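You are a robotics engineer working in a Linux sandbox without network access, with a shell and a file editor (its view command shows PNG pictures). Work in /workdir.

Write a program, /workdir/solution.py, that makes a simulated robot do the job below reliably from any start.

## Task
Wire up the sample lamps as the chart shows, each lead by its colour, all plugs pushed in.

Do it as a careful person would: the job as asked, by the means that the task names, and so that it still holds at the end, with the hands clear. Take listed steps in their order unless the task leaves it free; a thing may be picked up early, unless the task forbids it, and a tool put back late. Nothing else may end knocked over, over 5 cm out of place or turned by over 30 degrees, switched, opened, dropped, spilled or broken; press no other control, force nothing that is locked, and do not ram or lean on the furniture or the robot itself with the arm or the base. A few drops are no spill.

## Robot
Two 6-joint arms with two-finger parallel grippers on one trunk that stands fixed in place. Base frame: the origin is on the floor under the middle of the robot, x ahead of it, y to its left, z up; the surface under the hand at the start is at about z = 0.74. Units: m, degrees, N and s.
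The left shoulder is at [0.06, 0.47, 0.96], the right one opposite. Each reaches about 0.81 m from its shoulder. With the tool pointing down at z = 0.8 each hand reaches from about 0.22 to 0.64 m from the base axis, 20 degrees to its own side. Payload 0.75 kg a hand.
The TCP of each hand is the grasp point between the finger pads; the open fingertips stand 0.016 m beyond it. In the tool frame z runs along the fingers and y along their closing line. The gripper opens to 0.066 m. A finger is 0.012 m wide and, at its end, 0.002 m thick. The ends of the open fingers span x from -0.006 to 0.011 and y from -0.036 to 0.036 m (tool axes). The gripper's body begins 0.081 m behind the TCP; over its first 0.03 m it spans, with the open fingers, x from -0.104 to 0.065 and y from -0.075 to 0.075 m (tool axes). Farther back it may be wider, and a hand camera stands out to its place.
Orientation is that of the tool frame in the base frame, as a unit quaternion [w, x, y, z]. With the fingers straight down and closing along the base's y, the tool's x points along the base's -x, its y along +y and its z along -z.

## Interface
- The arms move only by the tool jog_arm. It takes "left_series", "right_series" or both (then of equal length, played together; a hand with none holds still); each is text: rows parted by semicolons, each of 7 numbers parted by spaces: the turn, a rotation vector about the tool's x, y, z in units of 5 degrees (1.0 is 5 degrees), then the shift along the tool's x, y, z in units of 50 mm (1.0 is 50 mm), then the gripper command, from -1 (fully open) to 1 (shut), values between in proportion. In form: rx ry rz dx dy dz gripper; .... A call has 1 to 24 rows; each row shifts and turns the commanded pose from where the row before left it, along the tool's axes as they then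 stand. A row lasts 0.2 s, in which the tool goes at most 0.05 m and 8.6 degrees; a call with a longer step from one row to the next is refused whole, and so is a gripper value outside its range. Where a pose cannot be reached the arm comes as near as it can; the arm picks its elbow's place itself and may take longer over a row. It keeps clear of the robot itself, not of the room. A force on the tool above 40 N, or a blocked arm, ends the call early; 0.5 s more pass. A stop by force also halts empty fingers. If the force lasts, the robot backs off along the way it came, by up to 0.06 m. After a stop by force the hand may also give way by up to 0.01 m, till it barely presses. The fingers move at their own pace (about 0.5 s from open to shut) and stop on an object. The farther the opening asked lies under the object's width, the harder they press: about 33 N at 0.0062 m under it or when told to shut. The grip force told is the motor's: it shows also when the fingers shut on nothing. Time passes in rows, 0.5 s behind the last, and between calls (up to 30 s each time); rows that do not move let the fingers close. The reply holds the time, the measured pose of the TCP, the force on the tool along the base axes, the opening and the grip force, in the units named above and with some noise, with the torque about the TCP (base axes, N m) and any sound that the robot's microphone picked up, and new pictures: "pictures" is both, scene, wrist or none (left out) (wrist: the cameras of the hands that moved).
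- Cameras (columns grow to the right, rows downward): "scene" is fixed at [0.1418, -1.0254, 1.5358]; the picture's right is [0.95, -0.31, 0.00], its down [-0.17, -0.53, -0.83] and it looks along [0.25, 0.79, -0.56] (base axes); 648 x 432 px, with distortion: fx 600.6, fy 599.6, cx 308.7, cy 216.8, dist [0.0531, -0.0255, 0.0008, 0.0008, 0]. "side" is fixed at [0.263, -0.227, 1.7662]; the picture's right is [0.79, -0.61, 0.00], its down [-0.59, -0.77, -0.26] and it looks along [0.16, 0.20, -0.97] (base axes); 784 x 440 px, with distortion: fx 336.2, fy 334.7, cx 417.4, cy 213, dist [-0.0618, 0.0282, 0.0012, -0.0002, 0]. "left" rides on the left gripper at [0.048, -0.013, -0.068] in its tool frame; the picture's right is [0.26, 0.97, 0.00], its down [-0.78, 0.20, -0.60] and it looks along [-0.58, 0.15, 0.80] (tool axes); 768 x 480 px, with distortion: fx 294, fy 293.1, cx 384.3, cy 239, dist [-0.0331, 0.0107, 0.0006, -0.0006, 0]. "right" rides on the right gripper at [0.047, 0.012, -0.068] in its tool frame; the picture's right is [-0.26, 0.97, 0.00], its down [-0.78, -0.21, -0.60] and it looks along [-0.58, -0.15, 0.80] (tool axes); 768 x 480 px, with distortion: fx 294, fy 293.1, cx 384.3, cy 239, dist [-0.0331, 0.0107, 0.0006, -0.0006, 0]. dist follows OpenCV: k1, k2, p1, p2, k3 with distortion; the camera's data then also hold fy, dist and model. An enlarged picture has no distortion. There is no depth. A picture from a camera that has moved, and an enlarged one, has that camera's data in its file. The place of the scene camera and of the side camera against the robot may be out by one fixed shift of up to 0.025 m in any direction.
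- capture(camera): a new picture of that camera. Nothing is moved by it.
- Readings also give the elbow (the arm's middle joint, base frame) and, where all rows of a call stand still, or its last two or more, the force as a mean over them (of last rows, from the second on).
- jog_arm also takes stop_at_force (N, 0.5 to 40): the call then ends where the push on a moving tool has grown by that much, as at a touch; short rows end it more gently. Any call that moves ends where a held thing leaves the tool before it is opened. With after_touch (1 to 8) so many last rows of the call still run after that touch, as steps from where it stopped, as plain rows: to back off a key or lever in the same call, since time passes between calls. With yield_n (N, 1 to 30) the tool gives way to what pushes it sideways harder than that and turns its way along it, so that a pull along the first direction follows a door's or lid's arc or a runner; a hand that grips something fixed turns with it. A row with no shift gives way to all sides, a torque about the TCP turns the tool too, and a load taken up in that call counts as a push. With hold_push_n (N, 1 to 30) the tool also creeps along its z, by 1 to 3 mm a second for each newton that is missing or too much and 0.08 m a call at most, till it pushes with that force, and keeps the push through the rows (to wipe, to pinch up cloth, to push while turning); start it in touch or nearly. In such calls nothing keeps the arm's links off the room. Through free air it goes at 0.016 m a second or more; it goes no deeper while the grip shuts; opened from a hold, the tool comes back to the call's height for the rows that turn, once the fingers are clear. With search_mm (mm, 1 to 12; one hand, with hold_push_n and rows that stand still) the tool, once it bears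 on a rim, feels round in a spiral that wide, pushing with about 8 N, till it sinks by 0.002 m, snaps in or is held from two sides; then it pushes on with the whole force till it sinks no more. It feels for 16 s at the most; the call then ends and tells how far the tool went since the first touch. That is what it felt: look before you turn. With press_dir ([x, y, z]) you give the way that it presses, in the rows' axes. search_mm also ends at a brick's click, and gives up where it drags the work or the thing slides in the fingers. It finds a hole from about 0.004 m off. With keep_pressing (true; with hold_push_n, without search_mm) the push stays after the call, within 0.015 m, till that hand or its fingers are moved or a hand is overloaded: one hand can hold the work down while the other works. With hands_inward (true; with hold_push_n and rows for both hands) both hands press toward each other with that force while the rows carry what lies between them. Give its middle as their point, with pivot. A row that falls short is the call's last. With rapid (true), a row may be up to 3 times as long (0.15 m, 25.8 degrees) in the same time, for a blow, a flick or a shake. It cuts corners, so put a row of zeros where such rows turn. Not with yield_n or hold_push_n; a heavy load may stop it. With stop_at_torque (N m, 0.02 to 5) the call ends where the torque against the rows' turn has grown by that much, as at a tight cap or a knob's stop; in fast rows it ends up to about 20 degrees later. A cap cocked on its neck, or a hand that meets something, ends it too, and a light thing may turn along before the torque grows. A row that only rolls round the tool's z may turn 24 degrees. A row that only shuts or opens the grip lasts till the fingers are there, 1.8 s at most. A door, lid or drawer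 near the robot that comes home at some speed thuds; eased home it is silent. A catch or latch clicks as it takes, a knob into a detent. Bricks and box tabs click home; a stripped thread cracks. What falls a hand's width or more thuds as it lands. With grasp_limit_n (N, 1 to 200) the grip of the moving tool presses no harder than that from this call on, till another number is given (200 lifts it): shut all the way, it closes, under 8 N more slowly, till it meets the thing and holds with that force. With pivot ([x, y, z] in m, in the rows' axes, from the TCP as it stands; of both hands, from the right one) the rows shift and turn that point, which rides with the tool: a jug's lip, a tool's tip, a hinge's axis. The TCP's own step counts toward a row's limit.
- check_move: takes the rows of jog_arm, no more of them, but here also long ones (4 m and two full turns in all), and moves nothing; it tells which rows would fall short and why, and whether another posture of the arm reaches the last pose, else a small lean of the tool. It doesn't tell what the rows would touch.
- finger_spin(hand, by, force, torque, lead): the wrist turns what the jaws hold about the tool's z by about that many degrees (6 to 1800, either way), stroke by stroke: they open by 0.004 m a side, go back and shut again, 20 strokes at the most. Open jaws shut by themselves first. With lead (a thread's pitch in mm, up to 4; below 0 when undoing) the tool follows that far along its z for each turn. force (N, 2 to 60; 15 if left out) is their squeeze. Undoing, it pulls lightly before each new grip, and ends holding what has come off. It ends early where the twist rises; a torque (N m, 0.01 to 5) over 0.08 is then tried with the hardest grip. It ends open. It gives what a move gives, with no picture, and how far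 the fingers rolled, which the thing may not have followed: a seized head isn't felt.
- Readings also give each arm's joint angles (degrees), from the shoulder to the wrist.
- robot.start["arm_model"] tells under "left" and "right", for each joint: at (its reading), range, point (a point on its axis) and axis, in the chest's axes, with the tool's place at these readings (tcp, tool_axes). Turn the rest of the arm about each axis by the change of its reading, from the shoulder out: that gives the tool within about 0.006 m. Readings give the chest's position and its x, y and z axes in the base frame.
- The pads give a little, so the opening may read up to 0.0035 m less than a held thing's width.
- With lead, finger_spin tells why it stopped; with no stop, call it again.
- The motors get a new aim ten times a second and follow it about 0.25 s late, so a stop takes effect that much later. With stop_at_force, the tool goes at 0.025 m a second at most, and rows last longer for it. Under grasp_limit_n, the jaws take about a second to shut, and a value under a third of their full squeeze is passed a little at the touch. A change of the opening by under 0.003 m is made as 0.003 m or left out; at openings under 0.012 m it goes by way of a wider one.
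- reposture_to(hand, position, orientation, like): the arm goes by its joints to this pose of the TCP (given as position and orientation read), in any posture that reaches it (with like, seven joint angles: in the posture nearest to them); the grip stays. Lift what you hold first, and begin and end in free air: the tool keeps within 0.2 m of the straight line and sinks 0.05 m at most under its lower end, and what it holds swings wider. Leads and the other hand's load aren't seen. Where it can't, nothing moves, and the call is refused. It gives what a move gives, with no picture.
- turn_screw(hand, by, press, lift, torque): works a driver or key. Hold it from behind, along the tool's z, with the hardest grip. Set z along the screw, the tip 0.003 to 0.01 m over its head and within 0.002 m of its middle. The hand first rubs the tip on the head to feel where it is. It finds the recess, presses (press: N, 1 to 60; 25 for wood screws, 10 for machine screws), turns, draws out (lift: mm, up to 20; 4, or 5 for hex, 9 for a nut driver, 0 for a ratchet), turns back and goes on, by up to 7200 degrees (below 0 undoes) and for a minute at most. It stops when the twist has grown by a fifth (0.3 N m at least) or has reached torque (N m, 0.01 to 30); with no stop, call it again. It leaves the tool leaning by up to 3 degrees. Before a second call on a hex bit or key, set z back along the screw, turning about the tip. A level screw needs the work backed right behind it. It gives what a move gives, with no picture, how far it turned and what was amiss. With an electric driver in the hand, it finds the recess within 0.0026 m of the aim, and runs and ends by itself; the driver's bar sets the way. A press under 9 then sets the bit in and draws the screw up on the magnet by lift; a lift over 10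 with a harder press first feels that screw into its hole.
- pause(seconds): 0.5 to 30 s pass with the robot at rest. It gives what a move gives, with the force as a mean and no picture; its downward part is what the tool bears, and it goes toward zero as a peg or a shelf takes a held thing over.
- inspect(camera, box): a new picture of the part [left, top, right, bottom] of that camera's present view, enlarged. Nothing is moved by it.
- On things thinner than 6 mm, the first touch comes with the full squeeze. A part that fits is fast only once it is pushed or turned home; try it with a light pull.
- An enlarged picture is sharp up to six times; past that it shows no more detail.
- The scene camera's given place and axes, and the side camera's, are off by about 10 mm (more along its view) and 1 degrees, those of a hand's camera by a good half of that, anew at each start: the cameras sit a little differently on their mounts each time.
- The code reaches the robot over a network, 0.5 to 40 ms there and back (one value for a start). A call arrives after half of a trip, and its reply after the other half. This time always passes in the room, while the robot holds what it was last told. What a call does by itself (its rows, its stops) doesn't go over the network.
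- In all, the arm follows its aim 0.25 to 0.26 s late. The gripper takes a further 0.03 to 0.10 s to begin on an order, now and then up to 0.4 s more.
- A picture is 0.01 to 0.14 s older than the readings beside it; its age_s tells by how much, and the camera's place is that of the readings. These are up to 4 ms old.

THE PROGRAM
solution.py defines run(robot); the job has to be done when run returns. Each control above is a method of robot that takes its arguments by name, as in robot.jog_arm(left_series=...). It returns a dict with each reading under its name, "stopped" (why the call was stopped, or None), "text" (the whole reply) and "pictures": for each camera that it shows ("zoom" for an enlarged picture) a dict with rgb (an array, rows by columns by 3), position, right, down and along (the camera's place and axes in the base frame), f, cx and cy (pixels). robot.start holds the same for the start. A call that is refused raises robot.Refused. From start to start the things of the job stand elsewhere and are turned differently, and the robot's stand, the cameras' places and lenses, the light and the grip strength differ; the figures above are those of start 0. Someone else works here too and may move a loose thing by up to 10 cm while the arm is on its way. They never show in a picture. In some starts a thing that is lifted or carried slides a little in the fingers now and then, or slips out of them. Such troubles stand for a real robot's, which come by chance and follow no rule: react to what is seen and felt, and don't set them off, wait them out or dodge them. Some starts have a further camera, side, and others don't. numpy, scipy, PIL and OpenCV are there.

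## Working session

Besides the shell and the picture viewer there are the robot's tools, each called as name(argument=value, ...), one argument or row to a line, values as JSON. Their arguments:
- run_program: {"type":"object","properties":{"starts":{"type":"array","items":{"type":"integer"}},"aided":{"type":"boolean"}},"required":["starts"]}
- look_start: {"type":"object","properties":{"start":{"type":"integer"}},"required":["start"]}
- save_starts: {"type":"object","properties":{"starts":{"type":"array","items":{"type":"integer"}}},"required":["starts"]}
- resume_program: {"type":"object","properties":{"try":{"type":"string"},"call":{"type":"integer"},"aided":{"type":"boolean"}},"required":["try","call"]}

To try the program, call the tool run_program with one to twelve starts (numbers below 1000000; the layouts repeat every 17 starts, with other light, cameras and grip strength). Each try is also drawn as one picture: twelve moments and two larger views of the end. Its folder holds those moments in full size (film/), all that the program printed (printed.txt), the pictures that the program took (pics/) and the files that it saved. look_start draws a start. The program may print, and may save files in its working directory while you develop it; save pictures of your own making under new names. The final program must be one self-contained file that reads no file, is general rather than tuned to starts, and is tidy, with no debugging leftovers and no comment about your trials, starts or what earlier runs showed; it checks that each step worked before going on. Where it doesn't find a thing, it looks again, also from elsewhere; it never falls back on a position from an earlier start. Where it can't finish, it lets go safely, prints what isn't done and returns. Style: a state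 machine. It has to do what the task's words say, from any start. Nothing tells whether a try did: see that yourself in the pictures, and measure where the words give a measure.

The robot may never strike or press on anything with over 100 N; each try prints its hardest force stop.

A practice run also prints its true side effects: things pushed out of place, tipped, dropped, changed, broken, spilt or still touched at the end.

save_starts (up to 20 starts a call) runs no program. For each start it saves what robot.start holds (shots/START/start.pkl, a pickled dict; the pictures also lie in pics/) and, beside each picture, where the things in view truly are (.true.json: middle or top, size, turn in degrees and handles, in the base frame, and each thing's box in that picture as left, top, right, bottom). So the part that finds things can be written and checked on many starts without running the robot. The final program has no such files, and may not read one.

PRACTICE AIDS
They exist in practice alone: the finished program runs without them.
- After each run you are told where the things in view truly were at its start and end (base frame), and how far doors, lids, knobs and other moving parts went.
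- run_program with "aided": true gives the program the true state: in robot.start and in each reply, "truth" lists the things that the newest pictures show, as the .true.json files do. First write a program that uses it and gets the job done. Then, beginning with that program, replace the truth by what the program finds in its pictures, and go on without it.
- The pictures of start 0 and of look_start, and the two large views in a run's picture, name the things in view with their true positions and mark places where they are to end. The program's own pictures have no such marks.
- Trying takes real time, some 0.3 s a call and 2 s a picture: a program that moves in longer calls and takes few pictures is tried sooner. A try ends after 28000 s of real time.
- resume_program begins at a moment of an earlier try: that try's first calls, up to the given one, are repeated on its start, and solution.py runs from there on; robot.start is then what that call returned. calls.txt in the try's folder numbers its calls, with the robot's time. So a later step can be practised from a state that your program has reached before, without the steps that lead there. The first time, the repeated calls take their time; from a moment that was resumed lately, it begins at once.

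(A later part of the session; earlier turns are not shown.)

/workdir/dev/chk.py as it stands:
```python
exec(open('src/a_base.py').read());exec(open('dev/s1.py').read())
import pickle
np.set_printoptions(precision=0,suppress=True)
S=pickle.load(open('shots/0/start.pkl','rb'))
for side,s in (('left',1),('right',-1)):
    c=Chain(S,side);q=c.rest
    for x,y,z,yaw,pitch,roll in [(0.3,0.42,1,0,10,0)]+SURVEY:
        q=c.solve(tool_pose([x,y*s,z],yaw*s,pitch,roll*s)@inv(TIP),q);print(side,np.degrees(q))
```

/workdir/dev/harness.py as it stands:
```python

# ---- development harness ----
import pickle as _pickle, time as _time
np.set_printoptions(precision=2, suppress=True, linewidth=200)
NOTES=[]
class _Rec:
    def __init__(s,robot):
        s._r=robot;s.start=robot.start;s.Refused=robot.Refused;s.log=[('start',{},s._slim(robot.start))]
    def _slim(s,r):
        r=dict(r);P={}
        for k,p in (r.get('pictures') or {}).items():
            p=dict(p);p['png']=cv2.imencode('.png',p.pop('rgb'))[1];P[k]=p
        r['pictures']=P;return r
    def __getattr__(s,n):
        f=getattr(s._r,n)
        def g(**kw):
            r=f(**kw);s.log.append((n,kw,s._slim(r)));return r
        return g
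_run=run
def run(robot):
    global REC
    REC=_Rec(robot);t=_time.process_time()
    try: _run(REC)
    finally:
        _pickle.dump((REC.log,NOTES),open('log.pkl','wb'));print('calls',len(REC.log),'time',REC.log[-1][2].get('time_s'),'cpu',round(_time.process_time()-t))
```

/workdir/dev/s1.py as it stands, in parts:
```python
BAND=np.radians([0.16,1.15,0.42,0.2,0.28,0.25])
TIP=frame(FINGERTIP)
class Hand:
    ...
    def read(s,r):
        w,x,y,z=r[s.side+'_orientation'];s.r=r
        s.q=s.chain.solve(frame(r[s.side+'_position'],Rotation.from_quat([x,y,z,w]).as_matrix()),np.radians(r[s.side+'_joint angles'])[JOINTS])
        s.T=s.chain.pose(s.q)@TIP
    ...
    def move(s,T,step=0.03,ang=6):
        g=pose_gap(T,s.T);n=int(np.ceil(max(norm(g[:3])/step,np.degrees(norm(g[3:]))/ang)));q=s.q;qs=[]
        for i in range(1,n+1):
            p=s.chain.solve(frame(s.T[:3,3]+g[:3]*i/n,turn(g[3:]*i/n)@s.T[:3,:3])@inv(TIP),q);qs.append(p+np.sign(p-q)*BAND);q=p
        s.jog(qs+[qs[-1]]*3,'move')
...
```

View /workdir/v/m1.png

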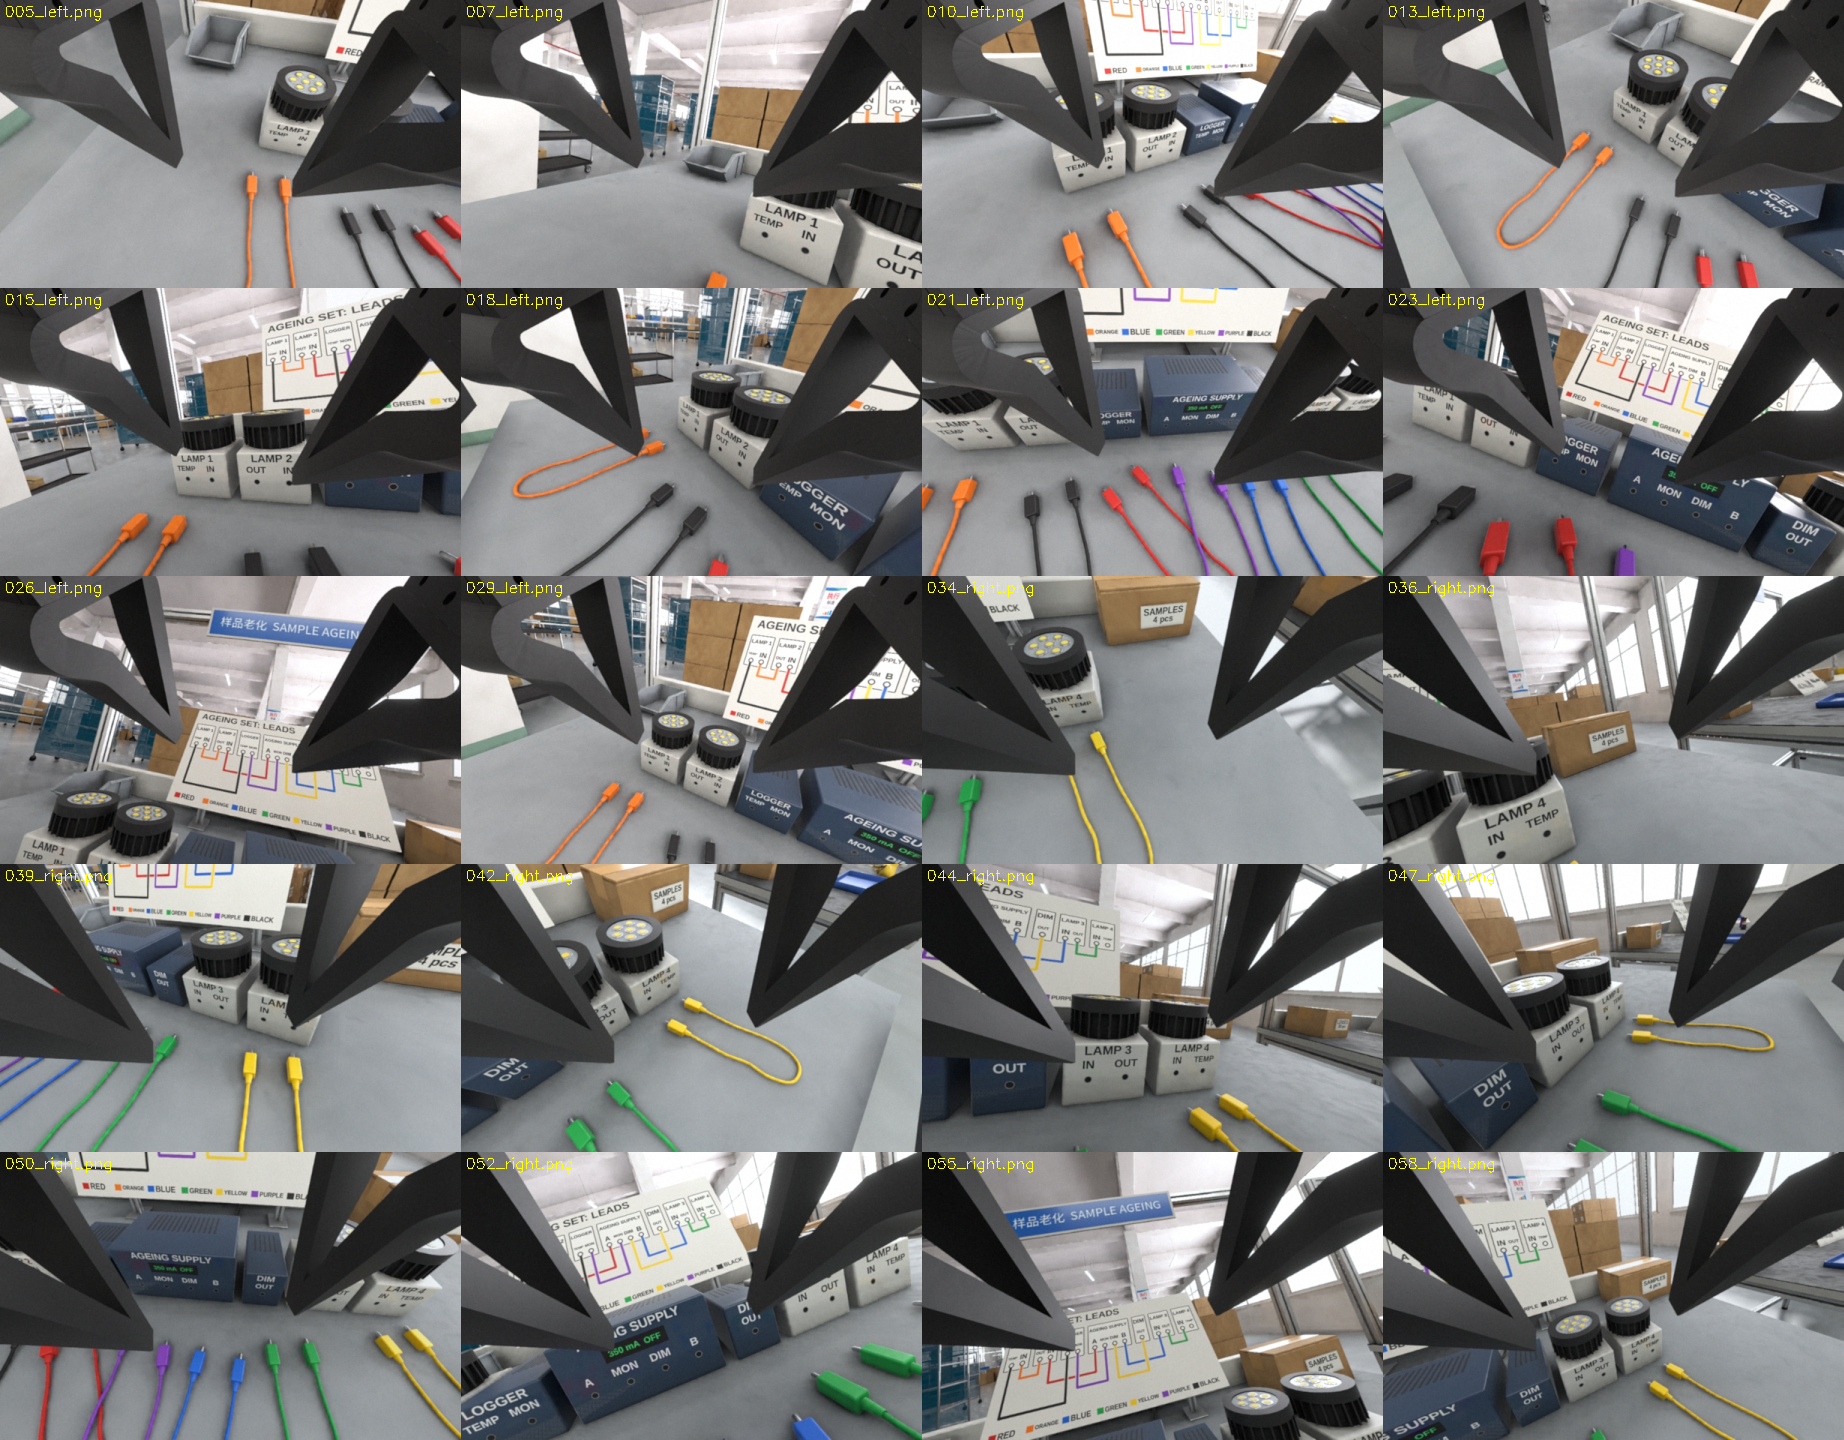

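```bash
cd /workdir && python3 - <<'E'
s=open('dev/s1.py').read()
a=s.index('SURVEY=');b=s.index('def run')
s=s[:a]+'''SURVEY=[(0.37,0.38,0.92,-10,0,0),(0.40,0.33,0.87,20,45,0),(0.39,0.33,0.89,-40,15,0),(0.37,0.24,0.92,30,0,0),(0.40,0.22,0.86,10,45,15),
        (0.40,0.15,0.88,40,25,0),(0.37,0.10,0.92,-20,5,0),(0.41,0.07,0.86,0,45,-10),(0.40,0.06,1.0,0,80,0),(0.36,0.18,0.97,-10,30,0)]
'''+s[b:]
s=s.replace("BAND=np.radians([0.16,1.15,0.42,0.2,0.28,0.25])","BAND=np.radians([0.18,0.78,0.5,0.2,0.28,0.22]);SAG=np.radians([0,0.85,0.22,0,-0.1,0])")
s=s.replace("np.sign(p-q)*BAND)","np.sign(p-q)*BAND-SAG)").replace("[h.q]*3","[h.q-SAG]*3")
open('dev/s1.py','w').write(s)
E
python3 dev/chk.py | head -11; cat src/a_base.py dev/s1.py dev/harness.py > solution.py
```

```text
left [ 14. -27. 125.  -2.  73.  14.]
left [ 16.  -1. 116.  -0.  65.   6.]
left [ 44.   4. 135. -71.  42. 120.]
left [ 20.  -1. 123.   7.  44. -25.]
left [ 36.  10. 102.   0.  68.  66.]
left [ 58.  20. 114. -60.  57. 102.]
left [ 54.  27.  87. -27.  70. 104.]
left [51. 25. 80. -3. 72. 32.]
left [ 62.  27. 102. -65.  39. 114.]
left [ 73.  25.  99. -91.  70. 122.]
left [ 54.  -1. 111. -27.  51.  58.]
```

run_program(
  starts=[103,104,105,106,107,108,109,110,111,112,113,114],
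)

```text
start 103: the program ran to its end; ended at 93 s after 46 calls; force stops 0; side effects: none; picture: runs/011_start103/film.png
truly, at the start (base frame, m): red lead middle [0.285, 0.088, 0.742]; red plug middle [0.392, 0.112, 0.747], turned -91.0 degrees; red plug middle [0.391, 0.06, 0.747], turned -91.0 degrees; orange lead middle [0.348, 0.371, 0.742]; orange plug middle [0.458, 0.374, 0.747], turned -102.0 degrees; orange plug middle [0.446, 0.323, 0.747], turned -102.0 degrees; blue lead middle [0.313, -0.049, 0.742]; blue plug middle [0.419, -0.081, 0.747], turned -121.0 degrees; blue plug middle [0.391, -0.125, 0.747], turned -118.0 degrees; green lead middle [0.304, -0.217, 0.742]; green plug middle [0.41, -0.19, 0.747], turned -89.0 degrees; green plug middle [0.411, -0.242, 0.747], turned -89.0 degrees; yellow lead middle [0.359, -0.372, 0.742]; yellow plug middle [0.467, -0.351, 0.747], turned -93.0 degrees; yellow plug middle [0.465, -0.403, 0.747], turned -93.0 degrees; purple lead middle [0.297, -0.011, 0.744]
truly, at the end (base frame, m): red lead middle [0.285, 0.088, 0.742]; red plug middle [0.392, 0.112, 0.747], turned -91.0 degrees; red plug middle [0.391, 0.06, 0.747], turned -91.0 degrees; orange lead middle [0.348, 0.371, 0.742]; orange plug middle [0.458, 0.374, 0.747], turned -102.0 degrees; orange plug middle [0.446, 0.323, 0.747], turned -102.0 degrees; blue lead middle [0.313, -0.049, 0.742]; blue plug middle [0.419, -0.081, 0.747], turned -121.0 degrees; blue plug middle [0.391, -0.125, 0.747], turned -118.0 degrees; green lead middle [0.304, -0.217, 0.742]; green plug middle [0.41, -0.19, 0.747], turned -89.0 degrees; green plug middle [0.411, -0.242, 0.747], turned -89.0 degrees; yellow lead middle [0.359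, -0.372, 0.742]; yellow plug middle [0.467, -0.351, 0.747], turned -93.0 degrees; yellow plug middle [0.465, -0.403, 0.747], turned -93.0 degrees; purple lead middle [0.297, -0.011, 0.744]
sync [-0.12 -1.41  0.31 -0.1  -0.31 -0.  ] 1.6 None
sync [-0.29 -1.31  0.32  0.08 -0.35 -0.32] 3.4 None
calls 47 time 92.9 cpu 1

start 104: the program ran to its end; ended at 92 s after 46 calls; force stops 0; side effects: none; picture: runs/011_start104/film.png
truly, at the start (base frame, m): red lead middle [0.317, 0.015, 0.744]; red plug middle [0.427, 0.029, 0.747], turned -94.0 degrees; red plug middle [0.419, -0.023, 0.747], turned -101.0 degrees; orange lead middle [0.36, 0.271, 0.742]; orange plug middle [0.47, 0.276, 0.747], turned -101.0 degrees; orange plug middle [0.46, 0.225, 0.747], turned -101.0 degrees; blue lead middle [0.325, -0.146, 0.742]; blue plug middle [0.434, -0.176, 0.747], turned -116.0 degrees; blue plug middle [0.403, -0.218, 0.747], turned -116.0 degrees; green lead middle [0.318, -0.296, 0.742]; green plug middle [0.423, -0.263, 0.747], turned -86.0 degrees; green plug middle [0.426, -0.315, 0.747], turned -86.0 degrees; yellow lead middle [0.353, -0.372, 0.742]; yellow plug middle [0.463, -0.382, 0.747], turned -109.0 degrees; yellow plug middle [0.446, -0.431, 0.747], turned -109.0 degrees; purple lead middle [0.325, -0.099, 0.744]
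truly, at the end (base frame, m): red lead middle [0.317, 0.015, 0.744]; red plug middle [0.427, 0.029, 0.747], turned -94.0 degrees; red plug middle [0.419, -0.023, 0.747], turned -101.0 degrees; orange lead middle [0.36, 0.271, 0.742]; orange plug middle [0.47, 0.276, 0.747], turned -101.0 degrees; orange plug middle [0.46, 0.225, 0.747], turned -101.0 degrees; blue lead middle [0.325, -0.146, 0.742]; blue plug middle [0.434, -0.176, 0.747], turned -116.0 degrees; blue plug middle [0.403, -0.218, 0.747], turned -116.0 degrees; green lead middle [0.318, -0.296, 0.742]; green plug middle [0.423, -0.263, 0.747], turned -86.0 degrees; green plug middle [0.426, -0.315, 0.747], turned -86.0 degrees; yellow lead middle [0.353, -0.372, 0.742]; yellow plug middle [0.463, -0.382, 0.747], turned -109.0 degrees; yellow plug middle [0.446, -0.431, 0.747], turned -109.0 degrees; purple lead middle [0.325, -0.099, 0.744]
sync [-0.16 -1.3   0.31 -0.09 -0.42 -0.15] 1.8 None
sync [-0.12 -1.45  0.23 -0.15 -0.42 -0.11] 3.4 None
calls 47 time 91.6 cpu 1

start 105: the program ran to its end; ended at 93 s after 46 calls; force stops 0; side effects: none; picture: runs/011_start105/film.png
truly, at the start (base frame, m): red lead middle [0.327, 0.071, 0.742]; red plug middle [0.437, 0.079, 0.747], turned -100.0 degrees; red plug middle [0.428, 0.027, 0.747], turned -100.0 degrees; orange lead middle [0.34, 0.234, 0.742]; orange plug middle [0.438, 0.288, 0.747], turned -74.0 degrees; orange plug middle [0.447, 0.239, 0.747], turned -77.0 degrees; blue lead middle [0.324, -0.147, 0.742]; blue plug middle [0.434, -0.141, 0.747], turned -101.0 degrees; blue plug middle [0.424, -0.192, 0.747], turned -101.0 degrees; green lead middle [0.302, -0.218, 0.742]; green plug middle [0.41, -0.236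, 0.747], turned -113.0 degrees; green plug middle [0.39, -0.284, 0.747], turned -113.0 degrees; yellow lead middle [0.345, -0.368, 0.742]; yellow plug middle [0.453, -0.347, 0.747], turned -93.0 degrees; yellow plug middle [0.451, -0.399, 0.747], turned -93.0 degrees; purple lead middle [0.293, -0.078, 0.742]
truly, at the end (base frame, m): red lead middle [0.327, 0.071, 0.742]; red plug middle [0.437, 0.079, 0.747], turned -100.0 degrees; red plug middle [0.428, 0.027, 0.747], turned -100.0 degrees; orange lead middle [0.34, 0.234, 0.742]; orange plug middle [0.438, 0.288, 0.747], turned -74.0 degrees; orange plug middle [0.447, 0.239, 0.747], turned -77.0 degrees; blue lead middle [0.324, -0.147, 0.742]; blue plug middle [0.434, -0.141, 0.747], turned -101.0 degrees; blue plug middle [0.424, -0.192, 0.747], turned -101.0 degrees; green lead middle [0.302, -0.218, 0.742]; green plug middle [0.41, -0.236, 0.747], turned -113.0 degrees; green plug middle [0.39, -0.284, 0.747], turned -113.0 degrees; yellow lead middle [0.345, -0.368, 0.742]; yellow plug middle [0.453, -0.347, 0.747], turned -93.0 degrees; yellow plug middle [0.451, -0.399, 0.747], turned -93.0 degrees; purple lead middle [0.293, -0.078, 0.742]
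sync [-0.19 -1.44  0.24 -0.16 -0.44  0.06] 1.7 None
sync [-0.06 -1.49  0.33 -0.28 -0.45 -0.01] 3.5 None
calls 47 time 93.3 cpu 1

start 106: the program ran to its end; ended at 92 s after 46 calls; force stops 0; side effects: none; picture: runs/011_start106/film.png
truly, at the start (base frame, m): red lead middle [0.262, 0.077, 0.744]; red plug middle [0.355, 0.115, 0.747], turned -90.0 degrees; red plug middle [0.377, 0.072, 0.747], turned -80.0 degrees; orange lead middle [0.276, 0.327, 0.742]; orange plug middle [0.385, 0.343, 0.747], turned -95.0 degrees; orange plug middle [0.38, 0.292, 0.747], turned -95.0 degrees; blue lead middle [0.325, -0.141, 0.743]; blue plug middle [0.42, -0.088, 0.747], turned -74.0 degrees; blue plug middle [0.436, -0.136, 0.747], turned -78.0 degrees; green lead middle [0.271, -0.223, 0.744]; green plug middle [0.38, -0.203, 0.747], turned -91.0 degrees; green plug middle [0.377, -0.253, 0.748], turned -95.0 degrees; yellow lead middle [0.322, -0.281, 0.742]; yellow plug middle [0.431, -0.296, 0.747], turned -112.0 degrees; yellow plug middle [0.411, -0.345, 0.747], turned -112.0 degrees; purple lead middle [0.346, 0.022, 0.742]
truly, at the end (base frame, m): red lead middle [0.262, 0.077, 0.744]; red plug middle [0.355, 0.115, 0.747], turned -90.0 degrees; red plug middle [0.377, 0.072, 0.747], turned -80.0 degrees; orange lead middle [0.276, 0.327, 0.742]; orange plug middle [0.385, 0.343, 0.747], turned -95.0 degrees; orange plug middle [0.38, 0.292, 0.747], turned -95.0 degrees; blue lead middle [0.325, -0.141, 0.743]; blue plug middle [0.42, -0.088, 0.747], turned -74.0 degrees; blue plug middle [0.436, -0.136, 0.747], turned -78.0 degrees; green lead middle [0.271, -0.223, 0.744]; green plug middle [0.38, -0.203, 0.747],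 turned -91.0 degrees; green plug middle [0.377, -0.253, 0.748], turned -95.0 degrees; yellow lead middle [0.322, -0.281, 0.742]; yellow plug middle [0.431, -0.296, 0.747], turned -112.0 degrees; yellow plug middle [0.411, -0.345, 0.747], turned -112.0 degrees; purple lead middle [0.346, 0.022, 0.742]
sync [-0.3  -1.46  0.22 -0.02 -0.43 -0.2 ] 1.8 None
sync [-0.28 -1.26  0.15 -0.11 -0.43 -0.16] 3.4 None
calls 47 time 92.2 cpu 1

start 107: the program ran to its end; ended at 92 s after 46 calls; force stops 0; side effects: none; picture: runs/011_start107/film.png
truly, at the start (base frame, m): red lead middle [0.305, 0.077, 0.742]; red plug middle [0.393, 0.143, 0.747], turned -67.0 degrees; red plug middle [0.414, 0.095, 0.747], turned -67.0 degrees; orange lead middle [0.282, 0.379, 0.742]; orange plug middle [0.388, 0.349, 0.747], turned -119.0 degrees; orange plug middle [0.362, 0.304, 0.747], turned -119.0 degrees; blue lead middle [0.31, -0.129, 0.742]; blue plug middle [0.409, -0.08, 0.747], turned -78.0 degrees; blue plug middle [0.42, -0.131, 0.747], turned -78.0 degrees; green lead middle [0.298, -0.224, 0.742]; green plug middle [0.403, -0.189, 0.747], turned -85.0 degrees; green plug middle [0.407, -0.241, 0.747], turned -85.0 degrees; yellow lead middle [0.289, -0.299, 0.742]; yellow plug middle [0.399, -0.302, 0.747], turned -105.0 degrees; yellow plug middle [0.385, -0.352, 0.747], turned -105.0 degrees; purple lead middle [0.337, -0.038, 0.742]
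truly, at the end (base frame, m): red lead middle [0.305, 0.077, 0.742]; red plug middle [0.393, 0.143, 0.747], turned -67.0 degrees; red plug middle [0.414, 0.095, 0.747], turned -67.0 degrees; orange lead middle [0.282, 0.379, 0.742]; orange plug middle [0.388, 0.349, 0.747], turned -119.0 degrees; orange plug middle [0.362, 0.304, 0.747], turned -119.0 degrees; blue lead middle [0.31, -0.129, 0.742]; blue plug middle [0.409, -0.08, 0.747], turned -78.0 degrees; blue plug middle [0.42, -0.131, 0.747], turned -78.0 degrees; green lead middle [0.298, -0.224, 0.742]; green plug middle [0.403, -0.189, 0.747], turned -85.0 degrees; green plug middle [0.407, -0.241, 0.747], turned -85.0 degrees; yellow lead middle [0.289, -0.299, 0.742]; yellow plug middle [0.399, -0.302, 0.747], turned -105.0 degrees; yellow plug middle [0.385, -0.352, 0.747], turned -105.0 degrees; purple lead middle [0.337, -0.038, 0.742]
sync [-0.26 -1.19  0.25 -0.07 -0.48 -0.37] 1.8 None
sync [-0.13 -1.47  0.14 -0.26 -0.29 -0.21] 3.6 None
calls 47 time 92.2 cpu 1

start 108: the program ran to its end; ended at 93 s after 46 calls; force stops 0; side effects: none; picture: runs/011_start108/film.png
truly, at the start (base frame, m): red lead middle [0.333, 0.064, 0.742]; red plug middle [0.425, 0.125, 0.747], turned -70.0 degrees; red plug middle [0.442, 0.076, 0.747], turned -70.0 degrees; orange lead middle [0.311, 0.394, 0.742]; orange plug middle [0.416, 0.359, 0.747], turned -122.0 degrees; orange plug middle [0.388, 0.315, 0.747], turned -122.0 degrees; blue lead middle [0.257, -0.038, 0.742]; blue plug middle [0.363, -0.009, 0.747], turned -89.0 degrees; blue plug middle [0.364, -0.061, 0.747], turned -89.0 degrees; green lead middle [0.346, -0.163, 0.742]; green plug middle [0.456, -0.167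, 0.747], turned -106.0 degrees; green plug middle [0.443, -0.217, 0.747], turned -106.0 degrees; yellow lead middle [0.306, -0.334, 0.742]; yellow plug middle [0.406, -0.289, 0.747], turned -80.0 degrees; yellow plug middle [0.416, -0.34, 0.747], turned -80.0 degrees; purple lead middle [0.35, -0.105, 0.75]
truly, at the end (base frame, m): red lead middle [0.333, 0.064, 0.742]; red plug middle [0.425, 0.125, 0.747], turned -70.0 degrees; red plug middle [0.442, 0.076, 0.747], turned -70.0 degrees; orange lead middle [0.311, 0.394, 0.742]; orange plug middle [0.416, 0.359, 0.747], turned -122.0 degrees; orange plug middle [0.388, 0.315, 0.747], turned -122.0 degrees; blue lead middle [0.257, -0.038, 0.742]; green lead middle [0.346, -0.163, 0.742]; green plug middle [0.456, -0.167, 0.747], turned -106.0 degrees; green plug middle [0.443, -0.217, 0.747], turned -106.0 degrees; yellow lead middle [0.306, -0.334, 0.742]; yellow plug middle [0.406, -0.289, 0.747], turned -80.0 degrees; yellow plug middle [0.416, -0.34, 0.747], turned -80.0 degrees; purple lead middle [0.35, -0.105, 0.75]; purple plug middle [0.432, -0.039, 0.747], turned -64.0 degrees; purple plug middle [0.455, -0.086, 0.747], turned -64.0 degrees
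sync [-0.08 -1.11  0.14 -0.28 -0.17  0.08] 1.8 None
sync [-0.2  -1.24  0.2  -0.21 -0.36 -0.06] 3.8 None
calls 47 time 92.6 cpu 1

start 109: the program ran to its end; ended at 92 s after 46 calls; force stops 0; side effects: none; picture: runs/011_start109/film.png
truly, at the start (base frame, m): red lead middle [0.311, 0.104, 0.742]; red plug middle [0.415, 0.067, 0.747], turned -123.0 degrees; red plug middle [0.387, 0.023, 0.747], turned -123.0 degrees; orange lead middle [0.322, 0.278, 0.742]; orange plug middle [0.425, 0.317, 0.747], turned -83.0 degrees; orange plug middle [0.431, 0.265, 0.747], turned -83.0 degrees; blue lead middle [0.313, -0.099, 0.742]; blue plug middle [0.413, -0.145, 0.747], turned -129.0 degrees; blue plug middle [0.38, -0.185, 0.747], turned -129.0 degrees; green lead middle [0.35, -0.237, 0.742]; green plug middle [0.46, -0.236, 0.747], turned -103.0 degrees; green plug middle [0.449, -0.286, 0.747], turned -103.0 degrees; yellow lead middle [0.286, -0.384, 0.742]; yellow plug middle [0.391, -0.355, 0.747], turned -88.0 degrees; yellow plug middle [0.393, -0.407, 0.747], turned -88.0 degrees; purple lead middle [0.354, 0.015, 0.743]
truly, at the end (base frame, m): red lead middle [0.311, 0.104, 0.742]; red plug middle [0.415, 0.067, 0.747], turned -123.0 degrees; red plug middle [0.387, 0.023, 0.747], turned -123.0 degrees; orange lead middle [0.322, 0.278, 0.742]; orange plug middle [0.425, 0.317, 0.747], turned -83.0 degrees; orange plug middle [0.431, 0.265, 0.747], turned -83.0 degrees; blue lead middle [0.313, -0.099, 0.742]; blue plug middle [0.413, -0.145, 0.747], turned -129.0 degrees; blue plug middle [0.38, -0.185, 0.747], turned -129.0 degrees; green lead middle [0.35, -0.237, 0.742]; green plug middle [0.46, -0.236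, 0.747], turned -103.0 degrees; green plug middle [0.449, -0.286, 0.747], turned -103.0 degrees; yellow lead middle [0.286, -0.384, 0.742]; yellow plug middle [0.391, -0.355, 0.747], turned -88.0 degrees; yellow plug middle [0.393, -0.407, 0.747], turned -88.0 degrees; purple lead middle [0.354, 0.015, 0.743]
sync [-0.36 -1.34  0.35  0.09 -0.35 -0.4 ] 1.9 None
sync [-0.28 -1.42  0.21 -0.11 -0.32 -0.04] 3.5 None
calls 47 time 92.3 cpu 1

start 110: the program ran to its end; ended at 92 s after 46 calls; force stops 0; side effects: none; picture: runs/011_start110/film.png
truly, at the start (base frame, m): red lead middle [0.295, 0.13, 0.742]; red plug middle [0.405, 0.123, 0.747], turned -107.0 degrees; red plug middle [0.39, 0.073, 0.747], turned -107.0 degrees; orange lead middle [0.259, 0.272, 0.742]; orange plug middle [0.343, 0.343, 0.747], turned -64.0 degrees; orange plug middle [0.366, 0.296, 0.747], turned -64.0 degrees; blue lead middle [0.277, -0.129, 0.742]; blue plug middle [0.373, -0.075, 0.747], turned -75.0 degrees; blue plug middle [0.387, -0.125, 0.747], turned -75.0 degrees; green lead middle [0.348, -0.099, 0.75]; green plug middle [0.451, -0.078, 0.747], turned -90.0 degrees; green plug middle [0.451, -0.13, 0.747], turned -90.0 degrees; yellow lead middle [0.254, -0.251, 0.742]; yellow plug middle [0.359, -0.284, 0.747], turned -121.0 degrees; yellow plug middle [0.332, -0.328, 0.747], turned -121.0 degrees; purple lead middle [0.283, -0.006, 0.742]
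truly, at the end (base frame, m): red lead middle [0.295, 0.13, 0.742]; red plug middle [0.405, 0.123, 0.747], turned -107.0 degrees; red plug middle [0.39, 0.073, 0.747], turned -107.0 degrees; orange lead middle [0.259, 0.272, 0.742]; orange plug middle [0.343, 0.343, 0.747], turned -64.0 degrees; orange plug middle [0.366, 0.296, 0.747], turned -64.0 degrees; blue lead middle [0.277, -0.129, 0.742]; blue plug middle [0.373, -0.075, 0.747], turned -75.0 degrees; blue plug middle [0.387, -0.125, 0.747], turned -75.0 degrees; green lead middle [0.348, -0.099, 0.75]; green plug middle [0.451, -0.078, 0.747], turned -90.0 degrees; green plug middle [0.451, -0.13, 0.747], turned -90.0 degrees; yellow lead middle [0.254, -0.251, 0.742]; yellow plug middle [0.359, -0.284, 0.747], turned -121.0 degrees; yellow plug middle [0.332, -0.328, 0.747], turned -121.0 degrees; purple lead middle [0.283, -0.006, 0.742]
sync [-0.1  -1.34  0.29 -0.18 -0.22 -0.07] 1.6 None
sync [-0.23 -1.45  0.22 -0.1  -0.3  -0.23] 3.6 None
calls 47 time 92.1 cpu 1

start 111: the program ran to its end; ended at 94 s after 46 calls; force stops 0; side effects: none; picture: runs/011_start111/film.png
truly, at the start (base frame, m): red lead middle [0.281, 0.108, 0.742]; red plug middle [0.377, 0.164, 0.747], turned -74.0 degrees; red plug middle [0.392, 0.114, 0.747], turned -74.0 degrees; orange lead middle [0.301, 0.385, 0.742]; orange plug middle [0.409, 0.408, 0.747], turned -92.0 degrees; orange plug middle [0.407, 0.356, 0.747], turned -92.0 degrees; blue lead middle [0.327, -0.042, 0.745]; blue plug middle [0.439, -0.032, 0.747], turned -97.0 degrees; blue plug middle [0.427, -0.083, 0.747], turned -99.0 degrees; green lead middle [0.356, -0.236, 0.742]; green plug middle [0.426, -0.15, 0.747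], turned -54.0 degrees; green plug middle [0.458, -0.192, 0.747], turned -53.0 degrees; yellow lead middle [0.317, -0.249, 0.745]; yellow plug middle [0.429, -0.259, 0.748], turned -107.0 degrees; yellow plug middle [0.409, -0.3, 0.747], turned -104.0 degrees; purple lead middle [0.314, -0.002, 0.742]
truly, at the end (base frame, m): red lead middle [0.281, 0.108, 0.742]; red plug middle [0.377, 0.164, 0.747], turned -74.0 degrees; red plug middle [0.392, 0.114, 0.747], turned -74.0 degrees; orange lead middle [0.301, 0.385, 0.742]; orange plug middle [0.409, 0.408, 0.747], turned -92.0 degrees; orange plug middle [0.407, 0.356, 0.747], turned -92.0 degrees; blue lead middle [0.327, -0.042, 0.745]; blue plug middle [0.439, -0.032, 0.747], turned -97.0 degrees; blue plug middle [0.427, -0.083, 0.747], turned -99.0 degrees; green lead middle [0.356, -0.236, 0.742]; green plug middle [0.426, -0.15, 0.747], turned -54.0 degrees; green plug middle [0.458, -0.192, 0.747], turned -53.0 degrees; yellow lead middle [0.317, -0.249, 0.745]; yellow plug middle [0.429, -0.259, 0.748], turned -107.0 degrees; yellow plug middle [0.409, -0.3, 0.747], turned -104.0 degrees; purple lead middle [0.314, -0.002, 0.742]
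sync [-0.33 -1.35  0.4   0.05 -0.51 -0.35] 1.7 None
sync [-0.2  -1.09  0.09 -0.02 -0.2  -0.21] 3.6 None
calls 47 time 93.8 cpu 1

start 112: the program ran to its end; ended at 92 s after 46 calls; force stops 0; side effects: none; picture: runs/011_start112/film.png
truly, at the start (base frame, m): red lead middle [0.286, 0.168, 0.743]; red plug middle [0.397, 0.175, 0.747], turned -100.0 degrees; red plug middle [0.386, 0.124, 0.747], turned -96.0 degrees; orange lead middle [0.329, 0.4, 0.742]; orange plug middle [0.435, 0.372, 0.747], turned -119.0 degrees; orange plug middle [0.41, 0.326, 0.747], turned -119.0 degrees; blue lead middle [0.317, -0.1, 0.742]; blue plug middle [0.405, -0.034, 0.747], turned -67.0 degrees; blue plug middle [0.426, -0.081, 0.747], turned -67.0 degrees; green lead middle [0.263, -0.167, 0.744]; green plug middle [0.369, -0.145, 0.747], turned -87.0 degrees; green plug middle [0.371, -0.177, 0.747], turned -84.0 degrees; yellow lead middle [0.322, -0.253, 0.742]; yellow plug middle [0.432, -0.248, 0.747], turned -101.0 degrees; yellow plug middle [0.422, -0.299, 0.747], turned -102.0 degrees; purple lead middle [0.366, 0.092, 0.743]
truly, at the end (base frame, m): red lead middle [0.286, 0.168, 0.743]; red plug middle [0.397, 0.175, 0.747], turned -100.0 degrees; red plug middle [0.386, 0.124, 0.747], turned -96.0 degrees; orange lead middle [0.329, 0.4, 0.742]; orange plug middle [0.435, 0.372, 0.747], turned -119.0 degrees; orange plug middle [0.41, 0.326, 0.747], turned -119.0 degrees; blue lead middle [0.317, -0.1, 0.742]; blue plug middle [0.405, -0.034, 0.747], turned -67.0 degrees; blue plug middle [0.426, -0.081, 0.747], turned -67.0 degrees; green lead middle [0.263, -0.167, 0.744]; green plug middle [0.369, -0.145, 0.747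], turned -87.0 degrees; green plug middle [0.371, -0.177, 0.747], turned -84.0 degrees; yellow lead middle [0.322, -0.253, 0.742]; yellow plug middle [0.432, -0.248, 0.747], turned -101.0 degrees; yellow plug middle [0.422, -0.299, 0.747], turned -102.0 degrees; purple lead middle [0.366, 0.092, 0.743]
sync [-0.4  -1.41  0.38  0.04 -0.54 -0.54] 1.6 None
sync [-0.1  -1.17  0.04 -0.22 -0.25  0.05] 3.4 None
calls 47 time 92.1 cpu 1

start 113: the program ran to its end; ended at 92 s after 46 calls; force stops 0; side effects: none; picture: runs/011_start113/film.png
truly, at the start (base frame, m): red lead middle [0.345, 0.097, 0.742]; red plug middle [0.452, 0.124, 0.747], turned -90.0 degrees; red plug middle [0.452, 0.072, 0.747], turned -90.0 degrees; orange lead middle [0.259, 0.254, 0.745]; orange plug middle [0.332, 0.339, 0.747], turned -55.0 degrees; orange plug middle [0.359, 0.294, 0.747], turned -57.0 degrees; blue lead middle [0.296, -0.14, 0.743]; blue plug middle [0.385, -0.073, 0.747], turned -65.0 degrees; blue plug middle [0.404, -0.121, 0.747], turned -68.0 degrees; green lead middle [0.293, -0.177, 0.744]; green plug middle [0.401, -0.188, 0.747], turned -108.0 degrees; green plug middle [0.389, -0.231, 0.747], turned -110.0 degrees; yellow lead middle [0.359, -0.369, 0.742]; yellow plug middle [0.464, -0.338, 0.747], turned -88.0 degrees; yellow plug middle [0.466, -0.39, 0.747], turned -88.0 degrees; purple lead middle [0.299, 0.017, 0.742]
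truly, at the end (base frame, m): red lead middle [0.345, 0.097, 0.742]; red plug middle [0.452, 0.124, 0.747], turned -90.0 degrees; red plug middle [0.452, 0.072, 0.747], turned -90.0 degrees; orange lead middle [0.259, 0.254, 0.745]; orange plug middle [0.332, 0.339, 0.747], turned -55.0 degrees; orange plug middle [0.359, 0.294, 0.747], turned -57.0 degrees; blue lead middle [0.296, -0.14, 0.743]; blue plug middle [0.385, -0.073, 0.747], turned -65.0 degrees; blue plug middle [0.404, -0.121, 0.747], turned -68.0 degrees; green lead middle [0.293, -0.177, 0.744]; green plug middle [0.401, -0.188, 0.747], turned -108.0 degrees; green plug middle [0.389, -0.231, 0.747], turned -110.0 degrees; yellow lead middle [0.359, -0.369, 0.742]; yellow plug middle [0.464, -0.338, 0.747], turned -88.0 degrees; yellow plug middle [0.466, -0.39, 0.747], turned -88.0 degrees; purple lead middle [0.299, 0.017, 0.742]
sync [-0.26 -1.48  0.46 -0.02 -0.65 -0.27] 1.6 None
sync [-0.29 -1.09  0.08 -0.   -0.19 -0.43] 3.5 None
calls 47 time 91.9 cpu 1

start 114: the program ran to its end; ended at 92 s after 46 calls; force stops 0; side effects: none; picture: runs/011_start114/film.png
truly, at the start (base frame, m): red lead middle [0.273, 0.115, 0.742]; red plug middle [0.37, 0.168, 0.747], turned -75.0 degrees; red plug middle [0.384, 0.117, 0.747], turned -75.0 degrees; orange lead middle [0.309, 0.401, 0.742]; orange plug middle [0.419, 0.407, 0.747], turned -100.0 degrees; orange plug middle [0.409, 0.356, 0.747], turned -100.0 degrees; blue lead middle [0.303, -0.014, 0.742]; blue plug middle [0.411, -0.035, 0.747], turned -115.0 degrees; blue plug middle [0.389, -0.082, 0.747], turned -115.0 degrees; green lead middle [0.276, -0.193, 0.742]; green plug middle [0.371, -0.137,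 0.747], turned -73.0 degrees; green plug middle [0.386, -0.187, 0.747], turned -73.0 degrees; yellow lead middle [0.315, -0.356, 0.742]; yellow plug middle [0.393, -0.279, 0.747], turned -59.0 degrees; yellow plug middle [0.42, -0.323, 0.747], turned -59.0 degrees; purple lead middle [0.363, 0.07, 0.742]
truly, at the end (base frame, m): red lead middle [0.273, 0.115, 0.742]; red plug middle [0.37, 0.168, 0.747], turned -75.0 degrees; red plug middle [0.384, 0.117, 0.747], turned -75.0 degrees; orange lead middle [0.309, 0.401, 0.742]; orange plug middle [0.419, 0.407, 0.747], turned -100.0 degrees; orange plug middle [0.409, 0.356, 0.747], turned -100.0 degrees; blue lead middle [0.303, -0.014, 0.742]; blue plug middle [0.411, -0.035, 0.747], turned -115.0 degrees; blue plug middle [0.389, -0.082, 0.747], turned -115.0 degrees; green lead middle [0.276, -0.193, 0.742]; green plug middle [0.371, -0.137, 0.747], turned -73.0 degrees; green plug middle [0.386, -0.187, 0.747], turned -73.0 degrees; yellow lead middle [0.315, -0.356, 0.742]; yellow plug middle [0.393, -0.279, 0.747], turned -59.0 degrees; yellow plug middle [0.42, -0.323, 0.747], turned -59.0 degrees; purple lead middle [0.363, 0.07, 0.742]
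sync [-0.28 -1.53  0.34 -0.17 -0.56 -0.14] 1.6 None
sync [-0.2  -1.45  0.16 -0.29 -0.43 -0.04] 3.5 None
calls 47 time 91.9 cpu 1
```

run_program(
  starts=[115,116,117,118],
)

```text
start 115: the program ran to its end; ended at 92 s after 46 calls; force stops 0; side effects: none; picture: runs/012_start115/film.png
truly, at the start (base frame, m): red lead middle [0.404, -0.05, 0.743]; red plug middle [0.483, 0.028, 0.747], turned -58.0 degrees; red plug middle [0.507, -0.016, 0.747], turned -62.0 degrees; orange lead middle [0.361, 0.23, 0.742]; orange plug middle [0.457, 0.284, 0.747], turned -74.0 degrees; orange plug middle [0.471, 0.234, 0.747], turned -74.0 degrees; blue lead middle [0.373, -0.221, 0.742]; blue plug middle [0.476, -0.179, 0.747], turned -82.0 degrees; blue plug middle [0.482, -0.231, 0.747], turned -81.0 degrees; green lead middle [0.301, -0.266, 0.744]; green plug middle [0.407, -0.301, 0.747], turned -118.0 degrees; green plug middle [0.391, -0.315, 0.747], turned -105.0 degrees; yellow lead middle [0.308, -0.354, 0.742]; yellow plug middle [0.41, -0.396, 0.747], turned -126.0 degrees; yellow plug middle [0.379, -0.438, 0.747], turned -126.0 degrees; purple lead middle [0.36, -0.137, 0.742]
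truly, at the end (base frame, m): red lead middle [0.404, -0.05, 0.743]; red plug middle [0.483, 0.028, 0.747], turned -58.0 degrees; red plug middle [0.507, -0.016, 0.747], turned -62.0 degrees; orange lead middle [0.361, 0.23, 0.742]; orange plug middle [0.457, 0.284, 0.747], turned -74.0 degrees; orange plug middle [0.471, 0.234, 0.747], turned -74.0 degrees; blue lead middle [0.373, -0.221, 0.742]; blue plug middle [0.476, -0.179, 0.747], turned -82.0 degrees; blue plug middle [0.482, -0.231, 0.747], turned -81.0 degrees; green lead middle [0.301, -0.266, 0.744]; green plug middle [0.407, -0.301, 0.747], turned -118.0 degrees; green plug middle [0.391, -0.315, 0.747], turned -105.0 degrees; yellow lead middle [0.308, -0.354, 0.742]; yellow plug middle [0.41, -0.396, 0.747], turned -126.0 degrees; yellow plug middle [0.379, -0.438, 0.747], turned -126.0 degrees; purple lead middle [0.36, -0.137, 0.742]
sync [ 0.03 -1.57  0.25 -0.18 -0.43 -0.17] 2.0 None
sync [-0.28 -1.22  0.14 -0.15 -0.21 -0.38] 3.5 None
calls 47 time 91.9 cpu 1

start 116: the program ran to its end; ended at 93 s after 46 calls; force stops 0; side effects: none; picture: runs/012_start116/film.png
truly, at the start (base frame, m): red lead middle [0.363, 0.059, 0.742]; red plug middle [0.469, 0.09, 0.747], turned -88.0 degrees; red plug middle [0.471, 0.038, 0.747], turned -88.0 degrees; orange lead middle [0.325, 0.275, 0.742]; orange plug middle [0.433, 0.296, 0.747], turned -92.0 degrees; orange plug middle [0.43, 0.244, 0.747], turned -93.0 degrees; blue lead middle [0.277, -0.173, 0.742]; blue plug middle [0.376, -0.121, 0.747], turned -75.0 degrees; blue plug middle [0.385, -0.17, 0.747], turned -73.0 degrees; green lead middle [0.309, -0.211, 0.745]; green plug middle [0.415, -0.229, 0.747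], turned -111.0 degrees; green plug middle [0.402, -0.271, 0.747], turned -114.0 degrees; yellow lead middle [0.319, -0.332, 0.742]; yellow plug middle [0.425, -0.36, 0.747], turned -118.0 degrees; yellow plug middle [0.4, -0.406, 0.747], turned -118.0 degrees; purple lead middle [0.32, -0.044, 0.742]
truly, at the end (base frame, m): red lead middle [0.363, 0.059, 0.742]; red plug middle [0.469, 0.09, 0.747], turned -88.0 degrees; red plug middle [0.471, 0.038, 0.747], turned -88.0 degrees; orange lead middle [0.325, 0.275, 0.742]; orange plug middle [0.433, 0.296, 0.747], turned -92.0 degrees; orange plug middle [0.43, 0.244, 0.747], turned -93.0 degrees; blue lead middle [0.277, -0.173, 0.742]; blue plug middle [0.376, -0.121, 0.747], turned -75.0 degrees; blue plug middle [0.385, -0.17, 0.747], turned -73.0 degrees; green lead middle [0.309, -0.211, 0.745]; green plug middle [0.415, -0.229, 0.747], turned -111.0 degrees; green plug middle [0.402, -0.271, 0.747], turned -114.0 degrees; yellow lead middle [0.319, -0.332, 0.742]; yellow plug middle [0.425, -0.36, 0.747], turned -118.0 degrees; yellow plug middle [0.4, -0.406, 0.747], turned -118.0 degrees; purple lead middle [0.32, -0.044, 0.742]
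sync [-0.41 -1.29  0.4   0.07 -0.56 -0.55] 1.7 None
sync [-0.3  -1.37  0.23 -0.1  -0.4  -0.18] 3.1 None
calls 47 time 92.8 cpu 1

start 117: the program ran to its end; ended at 94 s after 46 calls; force stops 0; side effects: none; picture: runs/012_start117/film.png
truly, at the start (base frame, m): red lead middle [0.274, 0.097, 0.742]; red plug middle [0.362, 0.163, 0.747], turned -67.0 degrees; red plug middle [0.383, 0.115, 0.747], turned -67.0 degrees; orange lead middle [0.361, 0.368, 0.742]; orange plug middle [0.467, 0.396, 0.747], turned -89.0 degrees; orange plug middle [0.468, 0.344, 0.747], turned -89.0 degrees; blue lead middle [0.285, -0.024, 0.742]; blue plug middle [0.394, -0.01, 0.747], turned -96.0 degrees; blue plug middle [0.388, -0.062, 0.747], turned -96.0 degrees; green lead middle [0.353, -0.127, 0.742]; green plug middle [0.461, -0.103, 0.747], turned -91.0 degrees; green plug middle [0.459, -0.155, 0.747], turned -92.0 degrees; yellow lead middle [0.33, -0.197, 0.744]; yellow plug middle [0.435, -0.229, 0.747], turned -121.0 degrees; yellow plug middle [0.409, -0.274, 0.747], turned -123.0 degrees; purple lead middle [0.357, 0.101, 0.744]
truly, at the end (base frame, m): red lead middle [0.274, 0.097, 0.742]; red plug middle [0.362, 0.163, 0.747], turned -67.0 degrees; red plug middle [0.383, 0.115, 0.747], turned -67.0 degrees; orange lead middle [0.361, 0.368, 0.742]; orange plug middle [0.467, 0.396, 0.747], turned -89.0 degrees; orange plug middle [0.468, 0.344, 0.747], turned -89.0 degrees; blue lead middle [0.285, -0.024, 0.742]; blue plug middle [0.388, -0.062, 0.747], turned -96.0 degrees; green lead middle [0.353, -0.127, 0.742]; green plug middle [0.461, -0.103, 0.747], turned -91.0 degrees; green plug middle [0.459, -0.155, 0.747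], turned -92.0 degrees; yellow lead middle [0.33, -0.197, 0.744]; yellow plug middle [0.435, -0.229, 0.747], turned -121.0 degrees; yellow plug middle [0.409, -0.274, 0.747], turned -123.0 degrees; purple lead middle [0.357, 0.101, 0.744]; purple plug middle [0.462, 0.088, 0.747], turned -115.0 degrees
sync [-0.09 -1.45  0.45 -0.24 -0.5  -0.17] 1.6 None
sync [-0.44 -1.37  0.24  0.04 -0.43 -0.46] 3.6 None
calls 47 time 93.6 cpu 1

start 118: the program ran to its end; ended at 92 s after 46 calls; force stops 0; side effects: none; picture: runs/012_start118/film.png
truly, at the start (base frame, m): red lead middle [0.368, 0.019, 0.742]; red plug middle [0.478, 0.015, 0.747], turned -106.0 degrees; red plug middle [0.464, -0.035, 0.747], turned -106.0 degrees; orange lead middle [0.416, 0.327, 0.742]; orange plug middle [0.521, 0.294, 0.747], turned -121.0 degrees; orange plug middle [0.494, 0.25, 0.747], turned -121.0 degrees; blue lead middle [0.377, -0.219, 0.742]; blue plug middle [0.485, -0.197, 0.747], turned -92.0 degrees; blue plug middle [0.483, -0.249, 0.747], turned -93.0 degrees; green lead middle [0.396, -0.351, 0.742]; green plug middle [0.492, -0.297, 0.747], turned -74.0 degrees; green plug middle [0.506, -0.347, 0.747], turned -76.0 degrees; yellow lead middle [0.327, -0.4, 0.744]; yellow plug middle [0.435, -0.406, 0.748], turned -103.0 degrees; yellow plug middle [0.427, -0.442, 0.747], turned -102.0 degrees; purple lead middle [0.399, -0.105, 0.742]
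truly, at the end (base frame, m): red lead middle [0.368, 0.019, 0.742]; red plug middle [0.478, 0.015, 0.747], turned -106.0 degrees; red plug middle [0.464, -0.035, 0.747], turned -106.0 degrees; orange lead middle [0.416, 0.327, 0.742]; orange plug middle [0.521, 0.294, 0.747], turned -121.0 degrees; orange plug middle [0.494, 0.25, 0.747], turned -121.0 degrees; blue lead middle [0.377, -0.219, 0.742]; blue plug middle [0.485, -0.197, 0.747], turned -92.0 degrees; blue plug middle [0.483, -0.249, 0.747], turned -93.0 degrees; green lead middle [0.396, -0.351, 0.742]; green plug middle [0.492, -0.297, 0.747], turned -74.0 degrees; green plug middle [0.506, -0.347, 0.747], turned -76.0 degrees; yellow lead middle [0.327, -0.4, 0.744]; yellow plug middle [0.435, -0.406, 0.748], turned -103.0 degrees; yellow plug middle [0.427, -0.442, 0.747], turned -102.0 degrees; purple lead middle [0.399, -0.105, 0.742]
sync [-0.29 -1.54  0.33 -0.12 -0.44 -0.39] 1.8 None
sync [-0.18 -1.64  0.39 -0.27 -0.35  0.09] 3.5 None
calls 47 time 92.4 cpu 1
```

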